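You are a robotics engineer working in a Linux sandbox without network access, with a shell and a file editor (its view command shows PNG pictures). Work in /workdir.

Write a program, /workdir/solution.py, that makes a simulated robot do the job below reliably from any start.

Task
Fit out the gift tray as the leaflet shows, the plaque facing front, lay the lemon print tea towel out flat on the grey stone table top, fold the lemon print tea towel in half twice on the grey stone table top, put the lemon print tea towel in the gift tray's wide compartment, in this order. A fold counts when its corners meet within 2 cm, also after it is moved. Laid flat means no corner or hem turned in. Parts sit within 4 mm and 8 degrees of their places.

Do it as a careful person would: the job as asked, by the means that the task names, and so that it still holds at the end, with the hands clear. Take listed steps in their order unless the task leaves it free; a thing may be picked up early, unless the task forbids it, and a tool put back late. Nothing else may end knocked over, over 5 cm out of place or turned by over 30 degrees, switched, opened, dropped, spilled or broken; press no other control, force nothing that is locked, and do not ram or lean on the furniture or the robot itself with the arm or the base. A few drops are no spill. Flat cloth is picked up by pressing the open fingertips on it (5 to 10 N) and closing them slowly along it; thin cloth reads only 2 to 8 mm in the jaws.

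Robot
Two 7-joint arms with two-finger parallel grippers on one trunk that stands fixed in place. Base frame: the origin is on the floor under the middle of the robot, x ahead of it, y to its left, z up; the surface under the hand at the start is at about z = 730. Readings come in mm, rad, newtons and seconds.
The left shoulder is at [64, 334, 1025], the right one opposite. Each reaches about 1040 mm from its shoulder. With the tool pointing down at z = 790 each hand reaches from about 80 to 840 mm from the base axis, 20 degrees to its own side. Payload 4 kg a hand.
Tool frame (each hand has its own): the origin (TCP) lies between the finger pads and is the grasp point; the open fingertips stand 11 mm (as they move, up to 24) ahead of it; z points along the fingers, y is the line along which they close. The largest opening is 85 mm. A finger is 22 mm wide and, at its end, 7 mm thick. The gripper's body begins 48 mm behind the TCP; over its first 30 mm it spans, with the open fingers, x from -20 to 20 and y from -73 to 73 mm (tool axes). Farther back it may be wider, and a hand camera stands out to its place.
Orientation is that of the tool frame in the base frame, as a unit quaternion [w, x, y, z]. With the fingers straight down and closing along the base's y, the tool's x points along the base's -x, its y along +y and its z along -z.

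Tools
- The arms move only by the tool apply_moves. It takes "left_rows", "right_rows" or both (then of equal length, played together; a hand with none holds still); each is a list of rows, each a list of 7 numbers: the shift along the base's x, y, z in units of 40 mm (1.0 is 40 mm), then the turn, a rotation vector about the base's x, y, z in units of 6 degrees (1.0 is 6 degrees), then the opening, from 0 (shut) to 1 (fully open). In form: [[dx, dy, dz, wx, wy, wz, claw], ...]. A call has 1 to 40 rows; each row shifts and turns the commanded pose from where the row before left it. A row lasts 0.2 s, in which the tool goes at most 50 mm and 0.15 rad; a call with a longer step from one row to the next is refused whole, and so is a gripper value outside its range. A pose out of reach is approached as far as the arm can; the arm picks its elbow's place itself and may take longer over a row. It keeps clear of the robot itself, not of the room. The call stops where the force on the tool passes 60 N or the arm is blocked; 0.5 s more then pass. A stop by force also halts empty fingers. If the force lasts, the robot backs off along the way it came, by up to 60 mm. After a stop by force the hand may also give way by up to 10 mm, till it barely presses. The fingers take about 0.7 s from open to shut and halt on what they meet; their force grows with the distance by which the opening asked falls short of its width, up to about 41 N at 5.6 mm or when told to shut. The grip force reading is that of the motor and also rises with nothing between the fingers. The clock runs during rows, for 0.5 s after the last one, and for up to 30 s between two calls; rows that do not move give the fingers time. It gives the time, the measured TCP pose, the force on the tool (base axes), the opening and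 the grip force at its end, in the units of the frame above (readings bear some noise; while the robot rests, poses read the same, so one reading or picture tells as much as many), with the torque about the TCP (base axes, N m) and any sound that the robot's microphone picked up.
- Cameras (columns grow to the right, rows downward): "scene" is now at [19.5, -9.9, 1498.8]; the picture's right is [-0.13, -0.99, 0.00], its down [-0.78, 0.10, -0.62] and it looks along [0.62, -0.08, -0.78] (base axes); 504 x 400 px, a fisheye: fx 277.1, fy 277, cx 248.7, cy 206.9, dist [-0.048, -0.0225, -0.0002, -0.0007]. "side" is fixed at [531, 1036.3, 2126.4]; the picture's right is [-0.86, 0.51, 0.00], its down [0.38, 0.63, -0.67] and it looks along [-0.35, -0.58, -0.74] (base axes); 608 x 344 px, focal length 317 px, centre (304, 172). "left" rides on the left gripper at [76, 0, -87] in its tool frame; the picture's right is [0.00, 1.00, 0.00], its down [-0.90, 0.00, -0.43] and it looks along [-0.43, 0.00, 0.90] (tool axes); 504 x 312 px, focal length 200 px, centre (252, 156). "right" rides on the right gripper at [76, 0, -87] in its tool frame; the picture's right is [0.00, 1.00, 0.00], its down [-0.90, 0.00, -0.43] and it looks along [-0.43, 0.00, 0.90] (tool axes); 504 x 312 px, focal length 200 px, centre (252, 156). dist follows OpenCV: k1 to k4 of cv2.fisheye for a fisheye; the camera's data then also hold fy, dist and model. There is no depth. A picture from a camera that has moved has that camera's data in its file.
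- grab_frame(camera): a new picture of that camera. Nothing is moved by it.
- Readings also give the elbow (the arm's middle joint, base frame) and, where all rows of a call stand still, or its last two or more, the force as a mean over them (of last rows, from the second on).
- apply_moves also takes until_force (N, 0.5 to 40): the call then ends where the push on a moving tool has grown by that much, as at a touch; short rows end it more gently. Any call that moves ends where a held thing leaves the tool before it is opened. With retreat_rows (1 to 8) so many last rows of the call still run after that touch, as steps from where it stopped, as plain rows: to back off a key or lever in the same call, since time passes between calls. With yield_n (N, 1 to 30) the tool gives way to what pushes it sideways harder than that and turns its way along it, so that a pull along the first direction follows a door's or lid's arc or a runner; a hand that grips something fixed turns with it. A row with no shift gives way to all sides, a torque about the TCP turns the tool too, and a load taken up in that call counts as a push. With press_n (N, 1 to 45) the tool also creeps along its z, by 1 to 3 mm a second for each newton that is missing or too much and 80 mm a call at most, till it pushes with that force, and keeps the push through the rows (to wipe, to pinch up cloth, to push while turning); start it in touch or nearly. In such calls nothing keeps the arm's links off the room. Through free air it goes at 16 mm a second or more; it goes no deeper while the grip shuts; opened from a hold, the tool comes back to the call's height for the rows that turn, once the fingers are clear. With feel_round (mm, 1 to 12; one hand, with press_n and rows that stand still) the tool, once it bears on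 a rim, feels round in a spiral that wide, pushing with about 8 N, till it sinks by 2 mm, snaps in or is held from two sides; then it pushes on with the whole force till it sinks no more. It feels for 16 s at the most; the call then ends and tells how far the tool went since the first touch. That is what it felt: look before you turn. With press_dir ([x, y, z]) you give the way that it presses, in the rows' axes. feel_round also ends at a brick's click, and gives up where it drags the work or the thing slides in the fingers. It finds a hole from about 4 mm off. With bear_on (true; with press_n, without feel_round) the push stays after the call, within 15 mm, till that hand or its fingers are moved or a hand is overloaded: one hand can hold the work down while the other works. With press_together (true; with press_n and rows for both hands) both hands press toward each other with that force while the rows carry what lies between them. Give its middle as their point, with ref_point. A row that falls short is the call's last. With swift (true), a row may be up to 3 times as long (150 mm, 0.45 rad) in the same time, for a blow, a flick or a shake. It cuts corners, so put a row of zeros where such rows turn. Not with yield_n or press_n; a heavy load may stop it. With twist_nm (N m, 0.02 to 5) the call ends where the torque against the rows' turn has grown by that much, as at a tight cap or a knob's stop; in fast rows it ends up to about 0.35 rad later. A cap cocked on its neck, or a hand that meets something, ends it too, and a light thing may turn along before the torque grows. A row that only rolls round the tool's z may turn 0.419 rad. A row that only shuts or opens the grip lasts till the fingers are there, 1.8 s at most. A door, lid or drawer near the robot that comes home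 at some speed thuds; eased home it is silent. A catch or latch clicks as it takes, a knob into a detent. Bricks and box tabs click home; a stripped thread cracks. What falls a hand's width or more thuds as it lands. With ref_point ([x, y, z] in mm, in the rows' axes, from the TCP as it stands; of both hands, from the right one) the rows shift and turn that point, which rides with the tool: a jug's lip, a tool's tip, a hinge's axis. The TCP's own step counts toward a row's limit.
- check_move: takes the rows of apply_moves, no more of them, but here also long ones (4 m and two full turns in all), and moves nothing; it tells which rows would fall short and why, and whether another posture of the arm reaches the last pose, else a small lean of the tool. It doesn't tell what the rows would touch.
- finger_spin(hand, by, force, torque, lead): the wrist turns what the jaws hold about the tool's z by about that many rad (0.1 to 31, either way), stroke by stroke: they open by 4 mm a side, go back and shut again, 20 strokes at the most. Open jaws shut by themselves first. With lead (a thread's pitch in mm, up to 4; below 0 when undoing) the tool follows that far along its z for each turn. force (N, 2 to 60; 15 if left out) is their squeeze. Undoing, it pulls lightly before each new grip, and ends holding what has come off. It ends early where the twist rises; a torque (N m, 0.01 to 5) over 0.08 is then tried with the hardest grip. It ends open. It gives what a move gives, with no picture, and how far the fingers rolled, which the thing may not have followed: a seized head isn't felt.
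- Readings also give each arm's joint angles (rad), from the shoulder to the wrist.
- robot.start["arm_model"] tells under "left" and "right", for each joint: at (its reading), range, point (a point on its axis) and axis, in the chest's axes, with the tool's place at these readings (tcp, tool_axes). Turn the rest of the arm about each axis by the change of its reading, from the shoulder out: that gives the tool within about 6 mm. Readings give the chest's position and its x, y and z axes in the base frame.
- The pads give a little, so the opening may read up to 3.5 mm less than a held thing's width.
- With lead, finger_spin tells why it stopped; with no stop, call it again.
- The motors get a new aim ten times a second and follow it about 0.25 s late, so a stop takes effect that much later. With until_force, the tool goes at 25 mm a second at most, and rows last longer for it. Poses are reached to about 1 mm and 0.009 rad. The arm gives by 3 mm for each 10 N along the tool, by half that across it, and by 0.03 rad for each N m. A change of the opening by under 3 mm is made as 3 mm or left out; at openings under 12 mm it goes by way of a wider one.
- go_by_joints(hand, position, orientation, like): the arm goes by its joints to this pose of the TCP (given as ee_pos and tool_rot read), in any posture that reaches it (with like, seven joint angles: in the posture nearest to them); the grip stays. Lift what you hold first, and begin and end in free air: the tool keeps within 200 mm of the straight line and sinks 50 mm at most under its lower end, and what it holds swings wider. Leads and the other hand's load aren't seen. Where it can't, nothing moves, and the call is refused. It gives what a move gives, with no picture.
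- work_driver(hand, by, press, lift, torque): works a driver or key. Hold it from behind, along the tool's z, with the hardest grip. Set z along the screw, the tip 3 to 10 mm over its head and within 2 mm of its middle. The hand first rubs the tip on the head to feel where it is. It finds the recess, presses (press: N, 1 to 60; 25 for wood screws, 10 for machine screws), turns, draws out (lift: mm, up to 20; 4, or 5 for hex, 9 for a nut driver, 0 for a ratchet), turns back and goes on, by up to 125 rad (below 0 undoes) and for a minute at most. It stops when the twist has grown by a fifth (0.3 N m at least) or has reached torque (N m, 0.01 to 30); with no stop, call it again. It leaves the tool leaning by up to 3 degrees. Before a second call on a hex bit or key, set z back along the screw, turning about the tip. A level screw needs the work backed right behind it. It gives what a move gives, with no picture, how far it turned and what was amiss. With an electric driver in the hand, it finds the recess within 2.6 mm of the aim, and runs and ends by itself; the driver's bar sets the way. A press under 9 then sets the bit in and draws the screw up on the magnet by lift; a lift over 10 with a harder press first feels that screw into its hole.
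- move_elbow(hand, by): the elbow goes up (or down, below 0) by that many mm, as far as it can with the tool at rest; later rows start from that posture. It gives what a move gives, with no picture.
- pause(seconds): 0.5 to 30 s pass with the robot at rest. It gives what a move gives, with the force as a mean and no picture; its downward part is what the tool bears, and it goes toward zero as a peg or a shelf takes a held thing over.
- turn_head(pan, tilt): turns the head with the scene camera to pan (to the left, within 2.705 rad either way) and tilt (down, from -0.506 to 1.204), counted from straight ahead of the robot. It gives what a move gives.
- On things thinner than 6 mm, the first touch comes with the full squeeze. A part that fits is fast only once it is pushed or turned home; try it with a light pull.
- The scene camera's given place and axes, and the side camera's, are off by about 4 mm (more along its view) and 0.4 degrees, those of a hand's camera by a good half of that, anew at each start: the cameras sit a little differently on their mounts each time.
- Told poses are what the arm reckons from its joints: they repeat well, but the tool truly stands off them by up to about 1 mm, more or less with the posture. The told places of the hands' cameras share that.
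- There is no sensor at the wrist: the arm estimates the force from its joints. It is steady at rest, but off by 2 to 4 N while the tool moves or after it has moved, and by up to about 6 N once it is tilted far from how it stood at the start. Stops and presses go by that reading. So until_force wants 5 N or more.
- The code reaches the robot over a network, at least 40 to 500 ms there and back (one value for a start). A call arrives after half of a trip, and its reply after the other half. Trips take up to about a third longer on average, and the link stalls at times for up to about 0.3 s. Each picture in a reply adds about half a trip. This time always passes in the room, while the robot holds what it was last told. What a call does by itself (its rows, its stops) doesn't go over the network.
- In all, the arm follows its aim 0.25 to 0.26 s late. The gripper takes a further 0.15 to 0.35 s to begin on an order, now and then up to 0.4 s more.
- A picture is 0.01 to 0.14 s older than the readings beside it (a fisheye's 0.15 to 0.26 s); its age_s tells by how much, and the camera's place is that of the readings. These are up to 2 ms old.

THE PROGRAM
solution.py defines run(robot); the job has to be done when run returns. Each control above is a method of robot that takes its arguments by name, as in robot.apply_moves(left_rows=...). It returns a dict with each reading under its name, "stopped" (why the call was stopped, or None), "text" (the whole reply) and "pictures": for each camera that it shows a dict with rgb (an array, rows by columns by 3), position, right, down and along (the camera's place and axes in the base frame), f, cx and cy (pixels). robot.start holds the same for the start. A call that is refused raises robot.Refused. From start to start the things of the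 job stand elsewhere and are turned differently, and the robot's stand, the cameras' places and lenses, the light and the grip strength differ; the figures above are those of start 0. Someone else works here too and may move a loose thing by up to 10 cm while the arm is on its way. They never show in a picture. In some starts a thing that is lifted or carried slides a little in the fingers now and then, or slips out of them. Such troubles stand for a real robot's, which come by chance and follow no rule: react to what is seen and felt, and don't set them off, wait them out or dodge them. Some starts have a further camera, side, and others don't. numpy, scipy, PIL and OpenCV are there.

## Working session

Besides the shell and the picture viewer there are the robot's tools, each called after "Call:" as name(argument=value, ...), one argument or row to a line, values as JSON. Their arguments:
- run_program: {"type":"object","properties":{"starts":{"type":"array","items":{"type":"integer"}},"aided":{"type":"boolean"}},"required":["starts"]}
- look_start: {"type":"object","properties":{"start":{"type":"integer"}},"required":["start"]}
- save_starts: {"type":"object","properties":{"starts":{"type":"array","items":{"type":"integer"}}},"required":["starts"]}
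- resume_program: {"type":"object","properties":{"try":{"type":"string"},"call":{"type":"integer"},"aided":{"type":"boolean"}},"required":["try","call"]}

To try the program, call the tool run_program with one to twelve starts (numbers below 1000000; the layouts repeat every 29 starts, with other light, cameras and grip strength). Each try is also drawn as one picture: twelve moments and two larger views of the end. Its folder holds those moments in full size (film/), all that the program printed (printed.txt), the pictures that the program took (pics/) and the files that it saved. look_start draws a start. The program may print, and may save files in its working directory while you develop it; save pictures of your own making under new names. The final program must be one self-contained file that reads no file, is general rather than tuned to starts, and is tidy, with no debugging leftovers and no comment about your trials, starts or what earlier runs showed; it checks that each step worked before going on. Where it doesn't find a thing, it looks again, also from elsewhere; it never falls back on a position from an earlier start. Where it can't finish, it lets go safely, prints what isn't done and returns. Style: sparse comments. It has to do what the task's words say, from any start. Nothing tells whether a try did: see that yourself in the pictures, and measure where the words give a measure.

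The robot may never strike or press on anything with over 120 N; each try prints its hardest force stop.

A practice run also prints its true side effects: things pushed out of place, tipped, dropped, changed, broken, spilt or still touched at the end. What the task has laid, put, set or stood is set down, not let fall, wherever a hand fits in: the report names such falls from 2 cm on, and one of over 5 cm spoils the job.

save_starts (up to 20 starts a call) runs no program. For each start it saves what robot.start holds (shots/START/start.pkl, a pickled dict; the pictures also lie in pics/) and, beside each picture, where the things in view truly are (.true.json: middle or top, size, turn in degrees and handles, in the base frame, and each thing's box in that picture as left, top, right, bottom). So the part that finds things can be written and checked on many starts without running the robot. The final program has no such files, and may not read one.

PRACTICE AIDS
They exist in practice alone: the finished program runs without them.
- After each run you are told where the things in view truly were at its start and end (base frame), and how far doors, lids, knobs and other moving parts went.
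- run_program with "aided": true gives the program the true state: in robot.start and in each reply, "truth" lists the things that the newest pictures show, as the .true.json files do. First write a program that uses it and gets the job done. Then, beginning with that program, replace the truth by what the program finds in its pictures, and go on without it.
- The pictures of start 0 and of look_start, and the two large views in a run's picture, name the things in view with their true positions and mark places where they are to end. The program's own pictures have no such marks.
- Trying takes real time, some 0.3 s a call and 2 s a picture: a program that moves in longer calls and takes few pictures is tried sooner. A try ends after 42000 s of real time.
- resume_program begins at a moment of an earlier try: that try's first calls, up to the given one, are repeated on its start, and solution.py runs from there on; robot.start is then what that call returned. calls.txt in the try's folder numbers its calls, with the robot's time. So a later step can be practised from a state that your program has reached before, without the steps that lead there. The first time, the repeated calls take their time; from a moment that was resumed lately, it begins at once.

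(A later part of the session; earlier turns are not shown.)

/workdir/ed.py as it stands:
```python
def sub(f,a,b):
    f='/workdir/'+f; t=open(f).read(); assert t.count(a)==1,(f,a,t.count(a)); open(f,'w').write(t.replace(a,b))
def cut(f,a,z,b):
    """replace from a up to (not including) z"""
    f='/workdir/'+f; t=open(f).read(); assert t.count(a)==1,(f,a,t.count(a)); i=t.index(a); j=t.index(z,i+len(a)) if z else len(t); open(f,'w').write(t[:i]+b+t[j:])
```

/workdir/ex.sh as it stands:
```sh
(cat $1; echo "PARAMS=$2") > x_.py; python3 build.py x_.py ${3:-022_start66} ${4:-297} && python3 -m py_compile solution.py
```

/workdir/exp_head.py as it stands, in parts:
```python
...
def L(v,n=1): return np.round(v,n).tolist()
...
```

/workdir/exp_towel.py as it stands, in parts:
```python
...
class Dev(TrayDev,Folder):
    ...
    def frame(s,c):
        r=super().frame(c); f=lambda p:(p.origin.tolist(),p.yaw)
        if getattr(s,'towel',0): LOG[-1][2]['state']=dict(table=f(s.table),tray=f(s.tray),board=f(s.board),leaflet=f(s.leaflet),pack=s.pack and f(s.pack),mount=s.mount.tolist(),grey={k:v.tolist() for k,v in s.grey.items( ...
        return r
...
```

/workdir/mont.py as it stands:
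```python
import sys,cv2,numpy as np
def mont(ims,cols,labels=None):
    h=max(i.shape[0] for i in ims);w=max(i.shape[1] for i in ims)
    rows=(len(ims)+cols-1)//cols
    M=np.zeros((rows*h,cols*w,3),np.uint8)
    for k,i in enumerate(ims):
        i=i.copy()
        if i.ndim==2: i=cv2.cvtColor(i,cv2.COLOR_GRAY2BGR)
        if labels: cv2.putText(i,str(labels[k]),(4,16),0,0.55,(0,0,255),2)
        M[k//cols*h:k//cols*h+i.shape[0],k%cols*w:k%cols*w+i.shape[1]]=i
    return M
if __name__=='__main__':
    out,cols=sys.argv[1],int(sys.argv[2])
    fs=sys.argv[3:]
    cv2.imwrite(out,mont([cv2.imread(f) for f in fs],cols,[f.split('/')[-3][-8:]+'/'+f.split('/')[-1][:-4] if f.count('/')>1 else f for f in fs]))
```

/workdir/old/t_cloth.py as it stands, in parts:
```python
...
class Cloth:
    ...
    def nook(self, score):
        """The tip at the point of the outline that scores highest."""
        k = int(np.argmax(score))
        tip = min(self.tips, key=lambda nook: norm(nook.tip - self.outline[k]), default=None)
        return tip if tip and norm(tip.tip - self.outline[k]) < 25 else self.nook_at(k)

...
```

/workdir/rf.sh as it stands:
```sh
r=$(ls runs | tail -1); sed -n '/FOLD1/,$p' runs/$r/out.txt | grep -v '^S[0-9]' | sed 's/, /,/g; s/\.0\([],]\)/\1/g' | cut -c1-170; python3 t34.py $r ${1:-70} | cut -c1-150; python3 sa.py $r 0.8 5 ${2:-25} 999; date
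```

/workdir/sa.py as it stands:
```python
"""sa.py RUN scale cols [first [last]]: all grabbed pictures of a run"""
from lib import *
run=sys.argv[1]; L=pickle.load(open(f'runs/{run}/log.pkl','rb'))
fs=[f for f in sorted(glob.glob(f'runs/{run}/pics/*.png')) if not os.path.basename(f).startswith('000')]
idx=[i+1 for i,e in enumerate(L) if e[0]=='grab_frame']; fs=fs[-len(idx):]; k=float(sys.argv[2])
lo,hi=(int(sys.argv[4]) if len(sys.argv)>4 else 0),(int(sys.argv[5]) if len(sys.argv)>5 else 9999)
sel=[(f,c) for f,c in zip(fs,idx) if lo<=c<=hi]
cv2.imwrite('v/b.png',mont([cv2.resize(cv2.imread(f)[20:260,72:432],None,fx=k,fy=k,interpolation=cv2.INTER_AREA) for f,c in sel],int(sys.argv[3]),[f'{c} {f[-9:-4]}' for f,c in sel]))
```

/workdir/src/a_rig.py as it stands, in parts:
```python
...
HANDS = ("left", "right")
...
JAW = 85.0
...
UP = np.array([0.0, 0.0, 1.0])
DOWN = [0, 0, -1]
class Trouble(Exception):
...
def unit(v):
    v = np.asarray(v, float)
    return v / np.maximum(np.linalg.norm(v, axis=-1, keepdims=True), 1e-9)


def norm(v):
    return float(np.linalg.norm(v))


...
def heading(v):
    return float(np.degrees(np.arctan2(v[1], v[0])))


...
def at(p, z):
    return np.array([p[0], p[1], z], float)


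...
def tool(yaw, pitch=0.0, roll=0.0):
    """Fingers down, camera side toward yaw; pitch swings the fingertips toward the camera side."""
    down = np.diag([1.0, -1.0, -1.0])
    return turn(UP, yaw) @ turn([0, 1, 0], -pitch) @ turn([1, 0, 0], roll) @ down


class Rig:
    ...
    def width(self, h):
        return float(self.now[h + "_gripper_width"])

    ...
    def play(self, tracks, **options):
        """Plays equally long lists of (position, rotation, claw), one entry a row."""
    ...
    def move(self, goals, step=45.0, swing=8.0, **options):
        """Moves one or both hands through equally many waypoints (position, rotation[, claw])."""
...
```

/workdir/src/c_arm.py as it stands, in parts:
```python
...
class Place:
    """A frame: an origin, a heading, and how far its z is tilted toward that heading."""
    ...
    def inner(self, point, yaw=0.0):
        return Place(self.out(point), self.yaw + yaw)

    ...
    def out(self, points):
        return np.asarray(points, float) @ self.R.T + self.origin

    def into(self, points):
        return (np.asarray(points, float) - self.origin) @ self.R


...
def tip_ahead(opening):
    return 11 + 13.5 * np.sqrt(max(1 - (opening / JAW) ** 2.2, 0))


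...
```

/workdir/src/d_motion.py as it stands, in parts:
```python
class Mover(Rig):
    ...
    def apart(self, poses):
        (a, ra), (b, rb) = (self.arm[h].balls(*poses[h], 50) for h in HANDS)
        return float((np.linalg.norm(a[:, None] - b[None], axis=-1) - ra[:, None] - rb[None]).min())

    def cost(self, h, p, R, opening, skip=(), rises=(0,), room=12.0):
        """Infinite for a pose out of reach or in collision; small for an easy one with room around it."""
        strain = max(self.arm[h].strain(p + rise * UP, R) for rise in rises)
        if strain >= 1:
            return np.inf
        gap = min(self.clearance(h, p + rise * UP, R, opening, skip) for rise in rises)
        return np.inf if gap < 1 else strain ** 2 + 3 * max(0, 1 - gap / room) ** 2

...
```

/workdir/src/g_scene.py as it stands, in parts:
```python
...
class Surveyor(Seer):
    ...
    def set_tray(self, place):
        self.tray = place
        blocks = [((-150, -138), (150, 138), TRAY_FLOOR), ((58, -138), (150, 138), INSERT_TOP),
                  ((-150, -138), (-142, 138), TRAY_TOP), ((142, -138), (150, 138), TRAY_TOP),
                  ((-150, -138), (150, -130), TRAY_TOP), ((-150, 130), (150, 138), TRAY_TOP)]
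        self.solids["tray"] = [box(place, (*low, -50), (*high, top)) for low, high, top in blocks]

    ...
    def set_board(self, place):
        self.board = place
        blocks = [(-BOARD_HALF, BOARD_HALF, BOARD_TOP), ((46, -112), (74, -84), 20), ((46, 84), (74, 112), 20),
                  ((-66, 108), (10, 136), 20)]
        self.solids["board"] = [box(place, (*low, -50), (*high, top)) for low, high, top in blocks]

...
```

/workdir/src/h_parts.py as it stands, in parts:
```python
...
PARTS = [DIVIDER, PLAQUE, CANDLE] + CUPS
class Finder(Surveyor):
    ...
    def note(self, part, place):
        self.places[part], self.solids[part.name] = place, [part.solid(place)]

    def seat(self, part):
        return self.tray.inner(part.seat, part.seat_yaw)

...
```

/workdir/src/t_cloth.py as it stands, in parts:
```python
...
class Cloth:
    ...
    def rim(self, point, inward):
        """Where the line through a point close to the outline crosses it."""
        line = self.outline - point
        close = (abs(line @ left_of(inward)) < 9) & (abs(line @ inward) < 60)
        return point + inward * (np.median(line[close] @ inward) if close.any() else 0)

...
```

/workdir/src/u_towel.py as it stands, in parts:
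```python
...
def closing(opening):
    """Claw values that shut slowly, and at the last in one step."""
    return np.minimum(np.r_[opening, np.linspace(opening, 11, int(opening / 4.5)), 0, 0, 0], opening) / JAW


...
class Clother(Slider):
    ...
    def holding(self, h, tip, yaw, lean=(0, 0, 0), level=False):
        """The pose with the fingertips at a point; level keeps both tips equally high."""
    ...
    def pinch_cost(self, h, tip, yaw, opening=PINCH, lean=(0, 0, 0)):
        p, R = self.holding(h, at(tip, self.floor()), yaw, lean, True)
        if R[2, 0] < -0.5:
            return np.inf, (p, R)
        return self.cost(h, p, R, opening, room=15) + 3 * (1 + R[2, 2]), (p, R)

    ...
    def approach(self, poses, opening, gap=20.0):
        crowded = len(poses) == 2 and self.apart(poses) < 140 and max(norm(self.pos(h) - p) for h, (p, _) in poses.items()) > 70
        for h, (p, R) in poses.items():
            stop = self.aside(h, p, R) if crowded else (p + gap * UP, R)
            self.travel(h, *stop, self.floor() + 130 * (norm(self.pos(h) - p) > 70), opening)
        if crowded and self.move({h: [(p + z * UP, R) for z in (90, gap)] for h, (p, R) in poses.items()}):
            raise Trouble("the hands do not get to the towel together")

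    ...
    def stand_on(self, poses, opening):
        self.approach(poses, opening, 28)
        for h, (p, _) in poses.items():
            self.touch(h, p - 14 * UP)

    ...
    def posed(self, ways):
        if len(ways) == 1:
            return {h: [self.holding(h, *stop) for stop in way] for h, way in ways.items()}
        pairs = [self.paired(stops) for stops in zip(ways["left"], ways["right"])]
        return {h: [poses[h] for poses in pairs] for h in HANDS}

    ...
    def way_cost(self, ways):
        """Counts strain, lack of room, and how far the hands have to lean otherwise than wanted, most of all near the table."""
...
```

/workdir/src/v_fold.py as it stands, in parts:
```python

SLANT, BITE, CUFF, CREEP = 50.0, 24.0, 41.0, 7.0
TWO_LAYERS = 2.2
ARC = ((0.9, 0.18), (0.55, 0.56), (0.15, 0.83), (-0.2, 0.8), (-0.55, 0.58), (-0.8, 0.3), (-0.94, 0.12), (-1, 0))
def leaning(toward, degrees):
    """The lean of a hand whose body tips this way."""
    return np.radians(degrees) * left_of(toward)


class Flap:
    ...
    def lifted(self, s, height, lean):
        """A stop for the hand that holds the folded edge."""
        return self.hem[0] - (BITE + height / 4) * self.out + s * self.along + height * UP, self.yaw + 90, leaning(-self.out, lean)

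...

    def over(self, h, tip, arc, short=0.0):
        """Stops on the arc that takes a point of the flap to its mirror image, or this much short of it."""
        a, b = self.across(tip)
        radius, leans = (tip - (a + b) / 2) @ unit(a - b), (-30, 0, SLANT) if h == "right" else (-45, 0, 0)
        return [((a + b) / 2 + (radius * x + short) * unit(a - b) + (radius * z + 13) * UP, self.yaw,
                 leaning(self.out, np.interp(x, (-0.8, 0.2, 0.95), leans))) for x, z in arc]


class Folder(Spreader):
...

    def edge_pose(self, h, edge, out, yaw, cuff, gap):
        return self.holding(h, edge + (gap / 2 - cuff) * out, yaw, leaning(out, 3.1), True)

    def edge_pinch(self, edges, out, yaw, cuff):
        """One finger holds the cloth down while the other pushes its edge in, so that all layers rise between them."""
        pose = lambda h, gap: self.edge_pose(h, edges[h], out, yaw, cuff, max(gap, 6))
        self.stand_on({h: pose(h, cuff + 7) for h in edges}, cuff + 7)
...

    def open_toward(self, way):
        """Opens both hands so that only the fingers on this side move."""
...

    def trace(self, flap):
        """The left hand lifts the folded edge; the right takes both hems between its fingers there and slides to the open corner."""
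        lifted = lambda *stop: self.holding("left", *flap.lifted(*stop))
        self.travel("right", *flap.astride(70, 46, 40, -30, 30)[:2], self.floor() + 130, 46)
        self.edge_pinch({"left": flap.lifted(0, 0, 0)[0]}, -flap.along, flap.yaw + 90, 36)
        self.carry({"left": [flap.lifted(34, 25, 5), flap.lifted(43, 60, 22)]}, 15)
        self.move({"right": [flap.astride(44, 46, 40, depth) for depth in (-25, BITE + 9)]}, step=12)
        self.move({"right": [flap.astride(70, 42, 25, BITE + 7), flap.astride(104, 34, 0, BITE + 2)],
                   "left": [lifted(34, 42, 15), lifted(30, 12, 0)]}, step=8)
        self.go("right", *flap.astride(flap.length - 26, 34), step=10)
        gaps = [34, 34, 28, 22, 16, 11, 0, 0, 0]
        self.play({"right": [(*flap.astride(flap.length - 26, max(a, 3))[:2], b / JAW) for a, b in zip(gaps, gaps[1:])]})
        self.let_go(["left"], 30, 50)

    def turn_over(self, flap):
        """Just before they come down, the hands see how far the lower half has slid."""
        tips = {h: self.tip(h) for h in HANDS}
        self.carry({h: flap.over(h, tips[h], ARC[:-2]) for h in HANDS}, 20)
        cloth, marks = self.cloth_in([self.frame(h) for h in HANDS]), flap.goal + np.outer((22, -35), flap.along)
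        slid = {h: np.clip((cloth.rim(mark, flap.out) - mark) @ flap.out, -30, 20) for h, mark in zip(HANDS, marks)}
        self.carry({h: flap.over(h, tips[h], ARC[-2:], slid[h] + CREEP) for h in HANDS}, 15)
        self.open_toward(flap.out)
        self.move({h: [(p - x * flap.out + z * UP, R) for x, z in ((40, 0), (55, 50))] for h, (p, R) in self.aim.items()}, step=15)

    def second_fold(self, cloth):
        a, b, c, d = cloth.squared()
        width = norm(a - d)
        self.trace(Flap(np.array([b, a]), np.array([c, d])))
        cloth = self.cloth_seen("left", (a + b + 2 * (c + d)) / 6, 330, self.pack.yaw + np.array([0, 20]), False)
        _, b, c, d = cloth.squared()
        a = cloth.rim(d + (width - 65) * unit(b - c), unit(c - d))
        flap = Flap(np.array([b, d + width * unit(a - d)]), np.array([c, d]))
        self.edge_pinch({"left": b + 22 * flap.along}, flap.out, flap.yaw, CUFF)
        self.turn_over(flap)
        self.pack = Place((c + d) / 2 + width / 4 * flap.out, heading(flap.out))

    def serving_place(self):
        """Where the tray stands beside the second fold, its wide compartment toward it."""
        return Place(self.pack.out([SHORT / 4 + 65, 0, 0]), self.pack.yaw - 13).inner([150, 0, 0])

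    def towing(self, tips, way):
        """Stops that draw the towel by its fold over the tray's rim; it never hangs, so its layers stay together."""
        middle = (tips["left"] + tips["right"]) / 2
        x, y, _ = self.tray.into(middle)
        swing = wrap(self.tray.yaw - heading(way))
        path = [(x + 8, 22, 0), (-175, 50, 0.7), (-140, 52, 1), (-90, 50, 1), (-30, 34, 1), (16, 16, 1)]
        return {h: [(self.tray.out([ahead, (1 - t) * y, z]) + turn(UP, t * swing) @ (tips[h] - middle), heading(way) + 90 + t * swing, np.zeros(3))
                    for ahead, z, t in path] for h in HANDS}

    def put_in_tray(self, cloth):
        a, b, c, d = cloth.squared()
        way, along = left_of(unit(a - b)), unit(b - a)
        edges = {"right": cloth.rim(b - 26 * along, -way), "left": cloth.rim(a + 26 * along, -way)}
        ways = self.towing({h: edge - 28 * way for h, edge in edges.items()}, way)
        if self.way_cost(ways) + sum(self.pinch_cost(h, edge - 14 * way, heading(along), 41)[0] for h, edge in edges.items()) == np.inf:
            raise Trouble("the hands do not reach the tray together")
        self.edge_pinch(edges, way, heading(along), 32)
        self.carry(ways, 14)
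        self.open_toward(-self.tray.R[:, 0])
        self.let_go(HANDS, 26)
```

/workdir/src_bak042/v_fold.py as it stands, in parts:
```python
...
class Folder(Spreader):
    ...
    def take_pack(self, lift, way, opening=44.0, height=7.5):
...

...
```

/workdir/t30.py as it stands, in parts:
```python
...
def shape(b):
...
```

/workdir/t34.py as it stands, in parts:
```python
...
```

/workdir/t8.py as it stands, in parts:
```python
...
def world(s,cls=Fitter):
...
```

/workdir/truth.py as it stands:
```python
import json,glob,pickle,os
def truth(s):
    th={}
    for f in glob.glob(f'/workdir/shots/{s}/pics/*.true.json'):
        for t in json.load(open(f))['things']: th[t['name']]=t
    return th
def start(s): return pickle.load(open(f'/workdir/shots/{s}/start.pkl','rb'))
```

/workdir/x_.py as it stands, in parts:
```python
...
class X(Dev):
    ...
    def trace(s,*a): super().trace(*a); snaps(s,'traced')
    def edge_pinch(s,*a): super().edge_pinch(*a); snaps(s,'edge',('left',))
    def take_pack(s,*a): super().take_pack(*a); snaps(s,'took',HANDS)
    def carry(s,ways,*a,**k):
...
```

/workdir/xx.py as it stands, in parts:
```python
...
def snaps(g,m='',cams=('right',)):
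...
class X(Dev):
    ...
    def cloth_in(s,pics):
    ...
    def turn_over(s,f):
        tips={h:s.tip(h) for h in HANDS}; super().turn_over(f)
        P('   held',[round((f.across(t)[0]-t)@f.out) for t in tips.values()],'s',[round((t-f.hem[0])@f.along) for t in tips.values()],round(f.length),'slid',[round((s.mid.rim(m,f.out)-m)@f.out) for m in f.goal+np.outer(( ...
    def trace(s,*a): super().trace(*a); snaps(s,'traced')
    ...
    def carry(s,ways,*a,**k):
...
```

```bash
cd /workdir && ./rf.sh 75 | grep -v '\-707'
```

```text
FOLD1 [231. 322.] [226,319,228,317] [2,5,312,314,315,316] [[-122,-156,2],[-120,-157,1],[-119,157,1],[-121,159,4]] 13.0
   edge c=37 [3,4,313,315,315,316] 3.6/12 46.4/0
   carried c=39 [3,4,314,315,315,316] 3.6/13 46.4/0
   traced c=46 [4,4,305,306,307,308] 29.6/0 2.8/42
   edge c=54 [4,4,304,306,306,308] 3.6/13 2.8/42
   carried c=60 [1,3,41,41,42,42] 4.4/15 2.4/42
   held [35,28] s [20,184] 212 slid [0,0]
FOLD2 [239. 166.] [233,158,236,163] [4,11,16,17,17,18] [[-91,-111,3],[-84,-108,11],[-76,-119,1],[-77,-121,4]] 20.0
   slid tray seen [1.6,-0.5,-0] 215 -3 F 9 
30)
    ~~~~~~~~~~~~~^^^^^^^
  File "solution.py",line 2197,in put_in_tray
    raise Trouble("the hands do not reach the tray together")
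<run_path>.Trouble: the hands do not reach the tray together

31 [[-122,-156,2],[-120,-157,1],[-119,157,1],[-121,159,4]] [[-121,159],[-122,-156],[95,-156],[101,156]]  
37 [[-115,-165,2],[-112,-167,1],[-107,148,1],[-109,149,4]] [[-109,149],[-115,-165],[68,-160],[114,138]] [68, -138, 4] [11, -178, 49]
39 [[-112,-166,2],[-109,-167,1],[-107,148,1],[-109,149,4]] [[-109,149],[-112,-166],[53,-139],[115,138]] [53, -120, 54] [11, -178, 49]
46 [[-114,-159,30],[-113,-157,27],[-109,147,1],[-110,149,4]] [[-110,149],[-114,-159],[82,-153],[113,138]] [66, -131, 56] [-104, -134, 8]
50 [[-114,-159,30],[-113,-157,27],[-109,146,1],[-110,149,4]] [[-110,149],[-114,-159],[83,-154],[113,138]]  [-104, -134, 8]
54 [[-114,-159,30],[-113,-157,27],[-109,146,1],[-110,149,4]] [[-110,149],[-114,-159],[91,-116],[113,137]] [64, -121, 4] [-104, -134, 9]
56 [[-105,117,78],[-105,116,78],[-114,146,1],[-116,148,4]] [[-116,148],[-118,1],[105,-14],[108,142]] [89, 90, 42] [-94, 100, 50]
59 [[-103,135,40],[-104,134,40],[-116,142,1],[-118,143,3]] [[-118,143],[-119,5],[109,-9],[108,147]] [91, 106, 9] [-93, 119, 13]
69 [[-112,157,3],[-110,151,11],[-120,142,1],[-122,143,4]] [[-112,157],[-96,3],[131,37],[98,191]]  
71 [[-112,157,3],[-110,151,11],[-120,142,1],[-122,143,4]] [[-112,157],[-96,3],[131,37],[98,191]]  
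73 [[-112,157,3],[-110,151,11],[-120,142,1],[-122,143,4]] [[-112,157],[-96,3],[131,37],[98,191]]  
75 [[-112,157,3],[-110,151,11],[-120,142,1],[-122,143,4]] [[-112,157],[-96,3],[131,37],[98,191]]  
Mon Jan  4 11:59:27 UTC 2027
```

View /workdir/v/b.png

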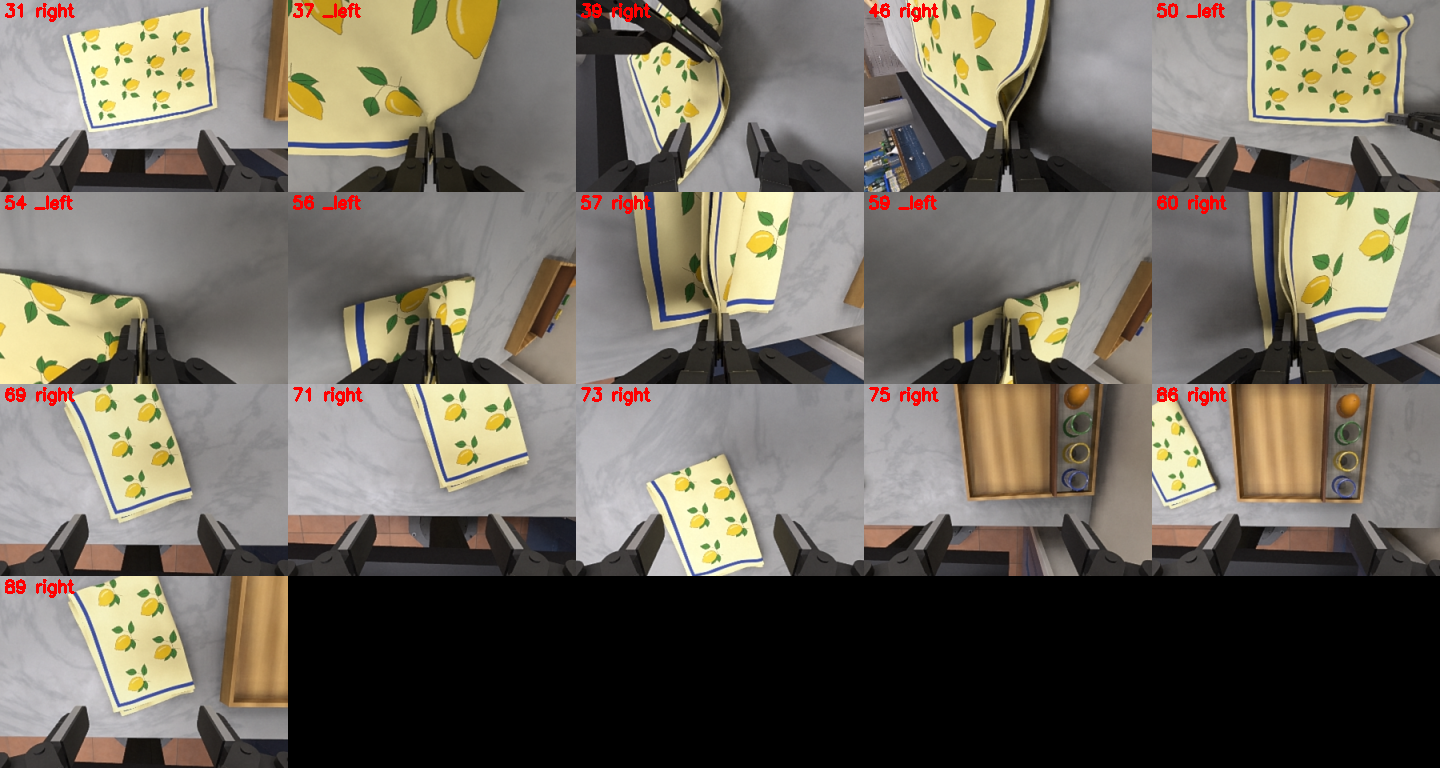

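```bash
cd /workdir && cat > t37.py <<'E'
from t8 import *
g=world(8,Folder); g.set_board(g.table.inner([625,g.table.into(g.board.origin)[1],0],-90))
for y0 in (90,-20):
 for py in (0,13,26):
  for ty in (-100,-90,-77,-65):
    pack=Place([442,y0,730],py-90); g.set_tray(Place(pack.out([143,0,0]),ty).inner([150,0,0]))
    for p in PARTS: g.note(p,g.seat(p))
    way=pack.R[:,0]; row=[]
    for hands in (HANDS,HANDS[::-1]):
        ed=dict(zip(hands,pack.out([[80,-88,0],[80,88,0]])))
        w=g.towing({h:e-28*way for h,e in ed.items()},way); ps=g.posed(w)
        gap=[round(g.apart(dict(zip(HANDS,pr)))) for pr in zip(*ps.values())]
        e={h:g.edge_pose(h,ed[h],way,py,32,39) for h in HANDS}
        row.append('%4.1f %s st%d %s'%(g.way_cost(w),gap[::5],g.apart(e),[round(g.cost(h,*e[h],39),1) for h in HANDS]))
    print(y0,py,ty,' | '.join(row).replace('np.float64','').replace('(','').replace(')',''))
E
python3 t37.py
```

```text
90 0 -100  0.8 [50, 50] st35 [0.0, 0.0] |  1.2 [50, 40] st36 [0.0, 0.0]
90 0 -90  0.8 [50, 50] st35 [0.0, 0.0] |  1.3 [50, 42] st36 [0.0, 0.0]
90 0 -77  1.1 [50, 41] st35 [0.0, 0.1] |  1.2 [50, 42] st36 [0.1, 0.0]
90 0 -65  inf [50, 28] st35 [0.0, inf] |  1.2 [50, 46] st36 [inf, 0.0]
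90 13 -100  1.0 [38, 50] st11 [inf, 0.0] |  1.4 [50, 48] st37 [0.0, inf]
90 13 -90  1.0 [45, 50] st11 [0.1, 0.0] |  1.4 [50, 47] st37 [0.0, 0.1]
90 13 -77  1.3 [45, 34] st11 [0.0, 0.0] |  1.6 [50, 40] st37 [0.0, 0.0]
90 13 -65  inf [44, 17] st11 [0.0, 0.0] |  1.5 [50, 43] st37 [0.0, 0.0]
90 26 -100  inf [24, 50] st-18 [inf, 0.0] |  inf [50, 41] st37 [0.0, inf]
90 26 -90  inf [23, 44] st-18 [inf, 0.0] |  1.6 [50, 44] st37 [0.0, inf]
90 26 -77  inf [22, 26] st-18 [0.1, 0.0] |  1.8 [50, 47] st37 [0.0, 0.1]
90 26 -65  inf [21, -2] st-18 [0.0, 0.0] |  1.7 [50, 41] st37 [0.0, 0.0]
-20 0 -100  1.0 [50, 37] st37 [0.0, 0.0] |  3.5 [50, 44] st33 [0.0, 0.0]
-20 0 -90  1.2 [50, 41] st37 [0.0, 0.0] |  2.8 [50, 41] st33 [0.0, 0.0]
-20 0 -77  1.6 [50, 44] st37 [0.0, 0.1] |  2.6 [50, 40] st33 [0.1, 0.0]
-20 0 -65  inf [50, 44] st37 [0.0, inf] |  2.3 [50, 47] st33 [inf, 0.0]
-20 13 -100  1.0 [48, 40] st22 [inf, 0.0] |  3.3 [50, 39] st37 [0.0, inf]
-20 13 -90  1.3 [47, 43] st22 [0.1, 0.0] |  3.0 [50, 41] st37 [0.0, 0.1]
-20 13 -77  1.8 [47, 47] st22 [0.0, 0.0] |  3.1 [50, 38] st37 [0.0, 0.0]
-20 13 -65  inf [46, 45] st22 [0.0, 0.0] |  2.8 [50, 47] st37 [0.0, 0.0]
-20 26 -100  inf [20, 40] st1 [inf, 0.0] |  inf [50, 42] st37 [0.0, inf]
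-20 26 -90  inf [19, 47] st1 [inf, 0.0] |  3.4 [50, 49] st37 [0.0, inf]
-20 26 -77  inf [18, 43] st1 [0.1, 0.0] |  3.4 [50, 49] st37 [0.0, 0.1]
-20 26 -65  inf [17, 44] st1 [0.0, 0.0] |  3.2 [50, 46] st37 [0.0, 0.0]
```

```bash
cd /workdir && python3 - <<'E'
from ed import *
f='src/v_fold.py'
sub(f,'{"right": cloth.rim(b - 26 * along, -way), "left": cloth.rim(a + 26 * along, -way)}','{"right": cloth.rim(a + 28 * along, -way), "left": cloth.rim(b - 28 * along, -way)}')
sub(f,'SHORT / 4 + 65, 0, 0]), self.pack.yaw - 13)','SHORT / 4 + 72, 0, 0]), self.pack.yaw - 3)')
sub(f,'50.0, 24.0, 41.0, 7.0','50.0, 24.0, 41.0, 13.0')
sub(f,'''arc, short=0.0):
        """Stops on the arc that takes a point of the flap to its mirror image, or this much short of it."""''','''arc, shift=0.0):
        """Stops on the arc that takes a point of the flap to its mirror image."""''')
sub(f,'(radius * x + short) * unit(a - b) + (radius * z + 13) * UP,','radius * x * unit(a - b) + (radius * z + 13) * UP + shift,')
cut(f,'        cloth, marks = self.cloth_in','        self.open_toward(flap.out)','''        nooks = self.cloth_in([self.frame(h) for h in HANDS]).tips
        slid = {h: min((nook.tip - corner for nook in nooks if norm(nook.tip - corner) < 32), key=norm, default=0)
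                for h, corner in zip(HANDS, flap.goal)}
        self.carry({h: flap.over(h, tips[h], ARC[-2:], slid[h] + CREEP * flap.out + 4 * flap.along) for h in HANDS}, 15)
''')
sub(f,'((40, 0), (55, 50))','((12, 4), (42, 7), (55, 50))')
sub('xx.py',"[round((s.mid.rim(m,f.out)-m)@f.out) for m in f.goal+np.outer((22,-35),f.along)]","[L(min((n.tip-c for n in s.mid.tips),key=norm,default=UP)@s.pack.R[:,:2],0) for c in f.goal]")
E
./ex.sh x12.py 1 022_start66 276 && echo built
```

```text
built
```

Call:
resume_program(
  try="022_start66",
  call=276,
  aided=true,
)

```text
start 66: the program ran to its end; ended at 785 s after 103 calls; force stops 1, the hardest at 67 N; side effects: gt tray is still touched; gt towel is still touched; picture: runs/047_start66/film.png
truly, at the start (base frame, mm): wooden gift tray middle [508.0, -489.0, 748.0], turned -85.0 degrees; tray divider middle [437.0, 225.0, 761.0], turned -87.0 degrees; blue gift cup middle [381.0, 287.0, 764.0], turned -87.0 degrees; yellow gift cup middle [433.0, 340.0, 764.0], turned -87.0 degrees; green gift cup middle [362.0, 355.0, 764.0], turned -169.0 degrees; citrus candle middle [491.0, 320.0, 764.0], turned -92.0 degrees; gift plaque middle [554.0, 319.0, 768.0], turned -87.0 degrees; lemon print tea towel middle [445.0, -79.0, 749.0], its own corners [[531.0, -48.0, 731.0], [384.0, 27.0, 731.0], [411.0, -221.0, 731.0], [568.0, -87.0, 736.0]], 30% lying open; grey stone table top top [663.0, -63.0, 730.0], turned 92.0 degrees; gift tray's wide compartment top [504.0, -444.0, 736.0], turned -85.0 degrees; cup board middle [433.0, 285.0, 740.0], turned -87.0 degrees
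truly, at the end (base frame, mm): wooden gift tray middle [523.0, -431.0, 748.0], turned -77.0 degrees; tray divider middle [535.0, -485.0, 759.0], turned -77.0 degrees; blue gift cup middle [451.0, -552.0, 764.0], turned 138.0 degrees; yellow gift cup middle [507.0, -539.0, 764.0], turned -163.0 degrees; lemon print tea towel middle [481.0, -238.0, 746.0], its own corners [[365.0, -179.0, 734.0], [361.0, -208.0, 739.0], [369.0, -187.0, 731.0], [368.0, -183.0, 733.0]], 22% lying open; grey stone table top top [663.0, -63.0, 730.0], turned 92.0 degrees; gift tray's wide compartment top [512.0, -387.0, 736.0], turned -77.0 degrees; gift tray leaflet middle [896.0, -367.0, 863.0], turned -78.0 degrees; beam board middle [630.0, -404.0, 460.0], turned -88.0 degrees
```

```bash
cd /workdir && ./rf.sh 72 45 | grep -v '\-707'
```

```text
FOLD1 [231. 321.] [228,318,228,317] [5,5,313,314,315,316] [[-124,-156,4],[-120,-157,1],[-120,157,1],[-123,159,4]] 13.0
   edge c=42 [4,5,313,313,315,316] 4.4/11 46.0/0
   carried c=44 [4,5,312,313,315,315] 2.8/4 46.0/0
   traced c=51 [5,8,305,307,308,311] 29.6/0 2.8/42
   edge c=59 [4,8,303,304,307,308] 4.8/42 2.8/41
   carried c=65 [4,6,37,37,39,39] 4.4/42 2.8/42
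   held [35,21] s [20,192] 218 slid [9,0]
FOLD2 [237. 165.] [232,160,233,163] [5,5,9,12,12,15] [[-78,-110,4],[-68,-114,9],[-72,-103,1],[-74,-107,3]] 29.0
   slid tray seen [1.4,0.1,-0.1] 216 3 F 6 
   edge c=101 [4,5,9,28,28,30] 4.8/42 4.0/42
  ! 102 ['stopped in row 25 (right hand): the force on the tool passed its limit at 67 N (the readings are from after the stop); the command']
ms do not get through with the towel: stopped in row 25 (right hand): the force on the tool passed its limit at 67 N (the readings are from after the stop); the commanded

32 [[-124,-156,4],[-120,-157,1],[-120,157,1],[-123,159,4]] [[-123,159],[-124,-156],[95,-155],[99,157]]  
34 [[-124,-156,4],[-120,-157,1],[-120,157,1],[-123,159,4]] [[-123,159],[-124,-156],[95,-155],[99,157]]  
42 [[-118,-162,4],[-115,-161,1],[-118,151,1],[-120,154,4]] [[-120,154],[-118,-162],[70,-157],[103,153]] [68, -138, 4] [11, -178, 49]
44 [[-119,-161,4],[-116,-161,1],[-118,151,1],[-120,154,4]] [[-120,154],[-119,-161],[46,-147],[103,153]] [52, -120, 53] [11, -178, 49]
51 [[-125,-153,24],[-130,-150,19],[-116,154,1],[-120,157,4]] [[-120,157],[-130,-150],[85,-158],[103,150]] [66, -131, 55] [-105, -134, 8]
55 [[-125,-153,24],[-130,-150,19],[-116,154,1],[-120,156,4]] [[-120,156],[-130,-150],[85,-158],[102,150]]  [-105, -134, 8]
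59 [[-125,-153,26],[-130,-150,21],[-114,152,1],[-116,154,4]] [[-116,154],[-130,-150],[89,-127],[106,144]] [69, -125, 4] [-105, -134, 9]
61 [[-116,127,76],[-122,125,74],[-113,153,1],[-116,155,4]] [[-116,155],[-128,11],[100,-2],[106,145]] [80, 102, 42] [-97, 113, 56]
64 [[-119,140,36],[-125,139,34],[-113,156,1],[-115,158,4]] [[-115,158],[-132,8],[98,-3],[108,143]] [77, 113, 9] [-100, 127, 16]
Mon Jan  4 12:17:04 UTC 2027
```

View /workdir/v/b.png

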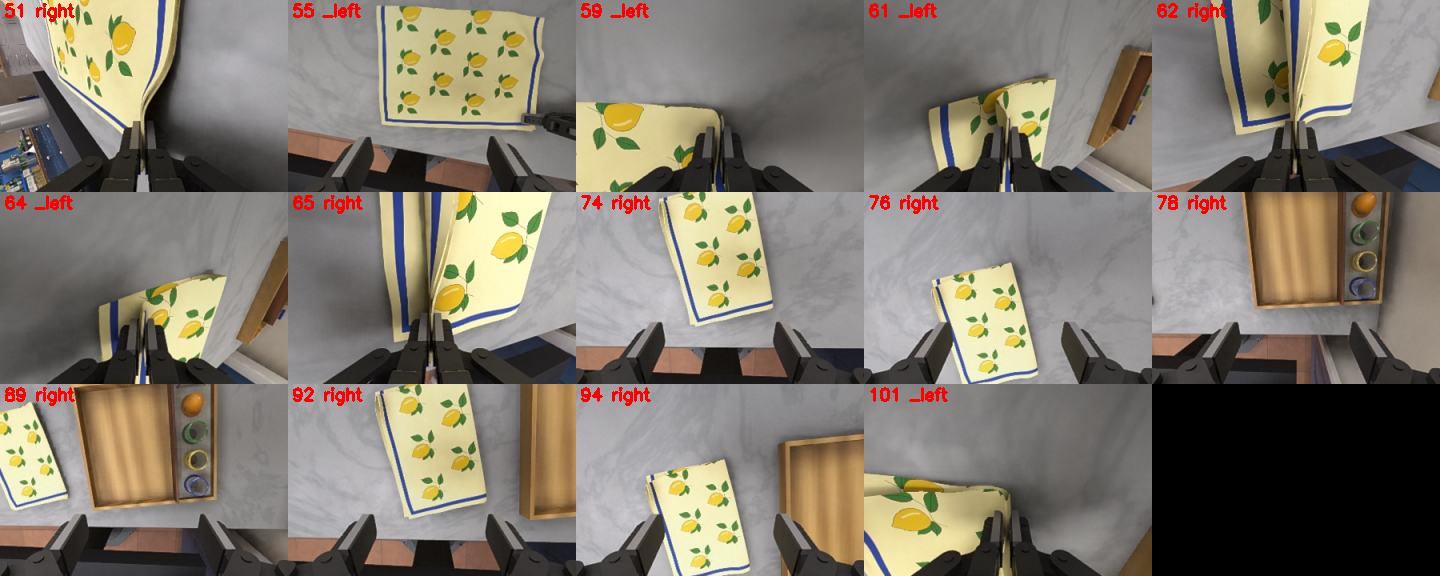

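```bash
cd /workdir && ls runs/047_start66/film runs/047_start66 | tr '\n' ' ' | cut -c1-700; python3 - <<'E'
from lib import *
Lg=pickle.load(open('runs/047_start66/log.pkl','rb'))
st=[e[2]['state'] for e in Lg if 'state' in e[2]][-1]; T=Place(*st['tray'])
for i in range(96,len(Lg)):
    e=Lg[i][2]
    if 'left_ee_pos' not in e: continue
    o=[]
    for h in HANDS:
        w,x,y,z=e[h+'_tool_rot']; R=Rotation.from_quat([x,y,z,w]).as_matrix(); o+=[T.into(np.array(e[h+'_ee_pos'])+23*R[:,2]).round(),(R[:,2]@T.R).round(2),e[h+'_gripper_width'],np.round(e[h+'_contact_force'])]
    print(i+1,*o)
im=cv2.imread('runs/047_start66/film.png'); print(im.shape); h=im.shape[0]; cv2.imwrite('v/b.png',cv2.resize(im[int(h*0.55):],None,fx=0.8,fy=0.8,interpolation=cv2.INTER_AREA))
E
```

```text
runs/047_start66: calls.txt cloth_01.png cloth_02.png cloth_03.png cloth_04.png cloth_05.png cloth_06.png film film.png log.pkl mid.png out.txt pics printed.txt solution.py  runs/047_start66/film: 00_561s.png 01_592s.png 02_592s.png 03_630s.png 04_664s.png 05_664s.png 06_701s.png 07_701s.png 08_738s.png 09_779s.png 10_779s.png 11_785s.png 
97 [-254.   91.   27.] [-0.05 -0.01 -1.  ] 39.2 [-0. -1.  0.] [-232.  -82.   28.] [-0.07 -0.01 -1.  ] 38.8 [ 0. -2.  2.]
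98 [-254.   91.   28.] [-0.05 -0.01 -1.  ] 39.2 [-0. -1.  1.] [-231.  -82.    3.] [-0.07 -0.01 -1.  ] 38.8 [-0. -2.  4.]
99 [-254.   91.    2.] [-0.05 -0.01 -1.  ] 39.2 [-1. -1.  3.] [-231.  -82.    4.] [-0.07 -0.01 -1.  ] 38.8 [ 0. -1.  3.]
100 [-269.   87.    4.] [-0.05 -0.01 -1.  ] 4.8 [-1. -3.  8.] [-247.  -81.   13.] [-0.08  0.01 -1.  ] 4.0 [ 2. -0. 14.]
102 [10. 93. 45.] [ 0.31  0.1  -0.95] 4.0 [-4.  4.  5.] [  8. -84.  38.] [ 0.    0.11 -0.99] 2.8 [-0.  1.  6.]
(1000, 1280, 3)
```

View /workdir/v/b.png

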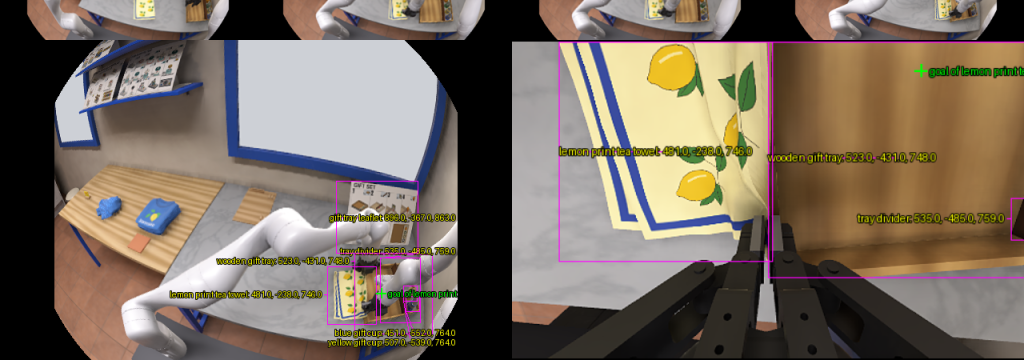

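```bash
cd /workdir && grep -n "edge\|opened\|slid" xx.py | cut -c1-160; python3 - <<'E'
from lib import *
for run,rng in (('047',(93,100)),('043',(105,111,114,121)),('044',(82,88))):
  Lg=pickle.load(open(f'runs/{run}_start66/log.pkl','rb'))
  st=[e[2]['state'] for e in Lg if 'state' in e[2]][-1]; T=Place(*st['tray'])
  for i in rng:
    t=[o for o in Lg[i][2].get('truth') or [] if 'towel' in o['name']]
    e=next(l[2] for l in Lg[i::-1] if 'left_ee_pos' in l[2]); tips=[]
    for h in HANDS:
        w,x,y,z=e[h+'_tool_rot']; R=Rotation.from_quat([x,y,z,w]).as_matrix(); tips+=[T.into(np.array(e[h+'_ee_pos'])+23*R[:,2]).round().astype(int).tolist()]
    if t: print(run,i+1,T.into(np.array(t[0]['own_corners'])).round().astype(int).tolist(),T.into(np.array(t[0]['corners'])).round().astype(int).tolist(),tips if tips[0][2]<100 else '')
E
```

```text
17:        P('   held',[round((f.across(t)[0]-t)@f.out) for t in tips.values()],'s',[round((t-f.hem[0])@f.along) for t in tips.values()],round(f.length),'slid',
19:    def edge_pinch(s,*a): super().edge_pinch(*a); snaps(s,'edge',tuple(a[0]))
20:    def open_toward(s,*a): super().open_toward(*a); snaps(s,'opened',('left',))
047 94 [[-377, -124, 4], [-366, -127, 9], [-372, -117, 1], [-373, -120, 3]] [[-377, -124, 4], [-219, -108, 8], [-251, 119, 16], [-400, 102, 2]] 
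047 101 [[-385, -122, 4], [-356, -129, 9], [-380, -115, 1], [-381, -118, 3]] [[-385, -122, 4], [-243, -105, 17], [-273, 116, 1], [-397, 107, 2]] [[-269, 87, 4], [-247, -81, 13]]
043 106 [[-356, -141, 1], [-353, -131, 6], [-304, -126, 1], [-306, -128, 3]] [[-356, -141, 1], [-183, -99, 19], [-243, 117, 1], [-401, 67, 11]] 
043 112 [[-345, -155, 1], [-343, -145, 7], [-296, -134, 1], [-298, -135, 3]] [[-345, -155, 1], [-194, -105, 2], [-269, 110, 20], [-413, 52, 10]] [[-203, -86, 6], [-262, 88, 9]]
043 115 [[-143, -115, 24], [-140, -110, 25], [-108, -111, 7], [-108, -111, 9]] [[-143, -115, 24], [12, -110, 7], [4, 114, 28], [-148, 107, 38]] [[8, -92, 12], [3, 92, 17]]
043 122 [[-143, -115, 24], [-140, -110, 25], [-108, -111, 7], [-108, -111, 9]] [[-143, -115, 24], [19, -112, 23], [18, 115, 20], [-148, 106, 38]] 
044 83 [[-342, -151, 2], [-338, -163, 3], [-344, -141, 1], [-344, -145, 3]] [[-338, -163, 3], [-198, -132, 18], [-229, 92, 1], [-366, 79, 5]] 
044 89 [[-348, -151, 2], [-344, -163, 4], [-350, -142, 1], [-350, -145, 3]] [[-344, -163, 4], [-216, -138, 2], [-236, 90, 0], [-370, 78, 4]] [[-219, -113, 7], [-249, 64, 8]]
```

```bash
cd /workdir && python3 - <<'E'
from ed import *
f='src/v_fold.py'
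sub(f,'41.0, 13.0','41.0, 10.0')
cut(f,'    def edge_pose(','    def open_toward','''    def edge_pinch(self, h, edge, out, yaw, cuff):
        """One finger holds the cloth down while the other pushes its edge in, so that both layers rise between them."""
        pose = lambda gap: self.holding(h, edge + (max(gap, 6) / 2 - cuff) * out, yaw, leaning(out, 3.1), True)
        self.stand_on({h: pose(cuff + 7)}, cuff + 7)
        (p, R), claws = self.aim[h], closing(cuff + 7)
        self.play({h: [(at(pose(a * JAW)[0], p[2]), R, b) for a, b in zip(np.r_[claws[0], claws], claws)]}, press_n=8, press_dir=DOWN)

''')
sub(f,'{"left": flap.lifted(0, 0, 0)[0]},','"left", flap.lifted(0, 0, 0)[0],')
sub(f,'{"left": b + 22 * flap.along},','"left", b + 22 * flap.along,')
sub(f,'    def towing(','''    def take_pack(self, tips, way):
        """Closes the fingers on the bulge of the fold, as high over the layers that lie flat as will do."""
        R, hands, claws = tool(heading(way) + 90), HANDS[::-1], closing(42)
        for height in (5.5, 3.5, 2):
            pose = lambda h, gap: (tips[h] + max(gap, 5) / 2 * way + (height + tip_ahead(gap)) * UP, R)
            self.approach({h: pose(h, 42) for h in hands}, 42, 30)
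            self.move({h: [pose(h, 42)] for h in hands}, step=12)
            self.play({h: [(*pose(h, a * JAW), b) for a, b in zip(np.r_[claws[0], claws], claws)] for h in hands})
            hands = [h for h in hands if self.width(h) < 1.8]
            if not hands:
                return
        raise Trouble("the fingers get no hold on the folded towel")

    def towing(''')
sub(f,'[(x + 8, 22, 0), (-175, 50, 0.7), (-140, 52, 1), (-90, 50, 1), (-30, 34, 1), (16, 16, 1)]','[(x + 10, 24, 0), (-185, 58, 0.7), (-140, 60, 1), (-90, 54, 1), (-25, 34, 1), (20, 16, 1)]')
cut(f,'        edges = {"right"','        self.carry(ways, 14)','''        tips = {h: cloth.rim(end, -way) - 26 * way for h, end in zip(HANDS, (b - 30 * along, a + 28 * along))}
        ways = self.towing(tips, way)
        if self.way_cost(ways) + sum(self.pinch_cost(h, tips[h] + 21 * way, heading(along), 42)[0] for h in HANDS) == np.inf:
            raise Trouble("the hands do not reach the tray together")
        self.take_pack(tips, way)
''')
sub('xx.py',"snaps(s,'edge',tuple(a[0]))","snaps(s,'edge',('left',))\n    def take_pack(s,*a): super().take_pack(*a); snaps(s,'took',HANDS)")
E
sed -n 17,18p xx.py | cut -c150-400; grep -n "slid = " -A2 src/v_fold.py; cat ed.py
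```

```text
,'slid',[L(min((n.tip-c for n in s.mid.tips),key=norm,default=UP)@s.pack.R[:,:2],0) for c in f.goal])

107:        slid = {h: min((nook.tip - corner for nook in nooks if norm(nook.tip - corner) < 32), key=norm, default=0)
108-                for h, corner in zip(HANDS, flap.goal)}
109-        self.carry({h: flap.over(h, tips[h], ARC[-2:], slid[h] + CREEP * flap.out + 4 * flap.along) for h in HANDS}, 15)
def sub(f,a,b):
    f='/workdir/'+f; t=open(f).read(); assert t.count(a)==1,(f,a,t.count(a)); open(f,'w').write(t.replace(a,b))
def cut(f,a,z,b):
    """replace from a up to (not including) z"""
    f='/workdir/'+f; t=open(f).read(); assert t.count(a)==1,(f,a,t.count(a)); i=t.index(a); j=t.index(z,i+len(a)) if z else len(t); open(f,'w').write(t[:i]+b+t[j:])
```

```bash
cd /workdir && sed -n '/def set_tray/,$p' src/g_scene.py
```

```text
    def set_tray(self, place):
        self.tray = place
        blocks = [((-150, -138), (150, 138), TRAY_FLOOR), ((58, -138), (150, 138), INSERT_TOP),
                  ((-150, -138), (-142, 138), TRAY_TOP), ((142, -138), (150, 138), TRAY_TOP),
                  ((-150, -138), (150, -130), TRAY_TOP), ((-150, 130), (150, 138), TRAY_TOP)]
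        self.solids["tray"] = [box(place, (*low, -50), (*high, top)) for low, high, top in blocks]

    def follow_tray(self, pic):
        """Tells whether the tray shows about where it was."""
        place, _, fits = self.tray_near(pic, self.tray)
        if fits.mean() > 0.3:
            self.set_tray(place)
        return fits.mean() > 0.3

    def set_board(self, place):
        self.board = place
        blocks = [(-BOARD_HALF, BOARD_HALF, BOARD_TOP), ((46, -112), (74, -84), 20), ((46, 84), (74, 112), 20),
                  ((-66, 108), (10, 136), 20)]
        self.solids["board"] = [box(place, (*low, -50), (*high, top)) for low, high, top in blocks]

    def overview(self, v, u=220, yaw=0, h="right"):
        yaws = self.table.yaw + yaw + np.array([0, -15, 15, -30, 30, -45, 45, -60, 60])
        return self.look(h, self.table.out([u, v, 0]), 400, yaws, 12)

    def find_tray(self):
        first = -380 if self.tray is None else max(self.table.into(self.tray.origin)[1], -380)
        for v, u in ((first, 190), (-300, 300), (0, 220), (380, 220)):
            pic = self.overview(v, u)
            place, _, rings = self.tray_in(pic)
            rim = snapped([(pic, likeness(pic["colour"], "wood"))], place, TRAY_RIM, (8,))[2]
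            if rings.mean() > 0.3 and rings.mean() + rim.mean() > 0.8:
                self.set_tray(place)
                return pic
            if self.tray:
                place, _, rim = self.tray_by_rim(pic)
                if rim.mean() > 0.38:
                    self.set_tray(place)
                    self.follow_tray(pic)
                    return pic
        raise Trouble("the tray is not to be seen")

    def find_board(self):
        for v, u, yaw in ((385, 190, 85), (300, 280, 60), (0, 220, 0), (-380, 220, 0)):
            pic = self.overview(v, u, yaw)
            place = self.board_in(pic) or self.board
            if place:
                self.set_board(place)
                return pic
        raise Trouble("the board with the parts is not to be seen")

    def survey(self):
        """Gives a picture of the board."""
        self.wake()
        self.park("left", 55)
        scenes = []
        for pan in (-20, 0, -45):
            scenes.append(self.gaze(at(560 * direction(pan), LEVEL)))
            table = self.table_in(scenes)
            if table:
                break
        else:
            raise Trouble("the table is not to be seen")
        self.set_table(table)
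        pics = [self.find_tray()]
        scenes.append(self.gaze(table.out([400, -150, 0])))
        pics.append(self.find_board())
        scenes.append(self.frame("scene"))
        self.set_table(snapped([(pic, stone(pic["colour"])) for pic in pics], table, TABLE_EDGES, (30, 12, 8))[0])
        self.leaflet = self.leaflet_in(scenes)[0]
        self.solids["leaflet"] = [easel(self.leaflet, (-215, -104, -50), (215, 96, 270), 26)]
        self.calibrate(pics[0])
        pic = remounted(pics[1], self.mount)
        self.set_board(self.board_in(pic) or self.board)
        return pic

    def calibrate(self, overview):
        """Learns how the right camera sits on its mount by looking at the rings with the hand turned several ways."""
        p, pics = self.tray.out([45, 0, 125]), [overview]
        yaws = sorted(self.tray.yaw + np.arange(0, 360, 90), key=lambda yaw: wrap(yaw - self.arm["right"].azimuth(p)))
        for yaw in yaws:
            if self.cost("right", p, tool(yaw), JAW) < 2.5:
                self.travel("right", p, tool(yaw))
                pics.append(self.frame("right"))
        marks, rings = [], TRAY_EDGES[:, :3] + RING_RADIUS * TRAY_EDGES[:, 3:]
        for pic in pics:
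            _, points, fits = self.tray_in(pic)
            marks.append((pic, project(pic, points[fits]), rings[fits[0]]))

        def misses(x):
            tray = self.tray.inner(at(x[6:8], 0), x[8])
            spots = [on_level(remounted(pic, x[:6]), uv, self.floor() + INSERT_TOP) - tray.out(ring) for pic, uv, ring in marks]
            return np.r_[np.linalg.norm(np.vstack(spots), axis=1) - RING_RADIUS - x[9], x[:3] / 3, x[3:6] * 3, x[9] * 3]
        x = least_squares(misses, np.zeros(10), loss="soft_l1").x
        self.mount = x[:6]
        self.set_tray(self.tray.inner(at(x[6:8], 0), x[8]))
```

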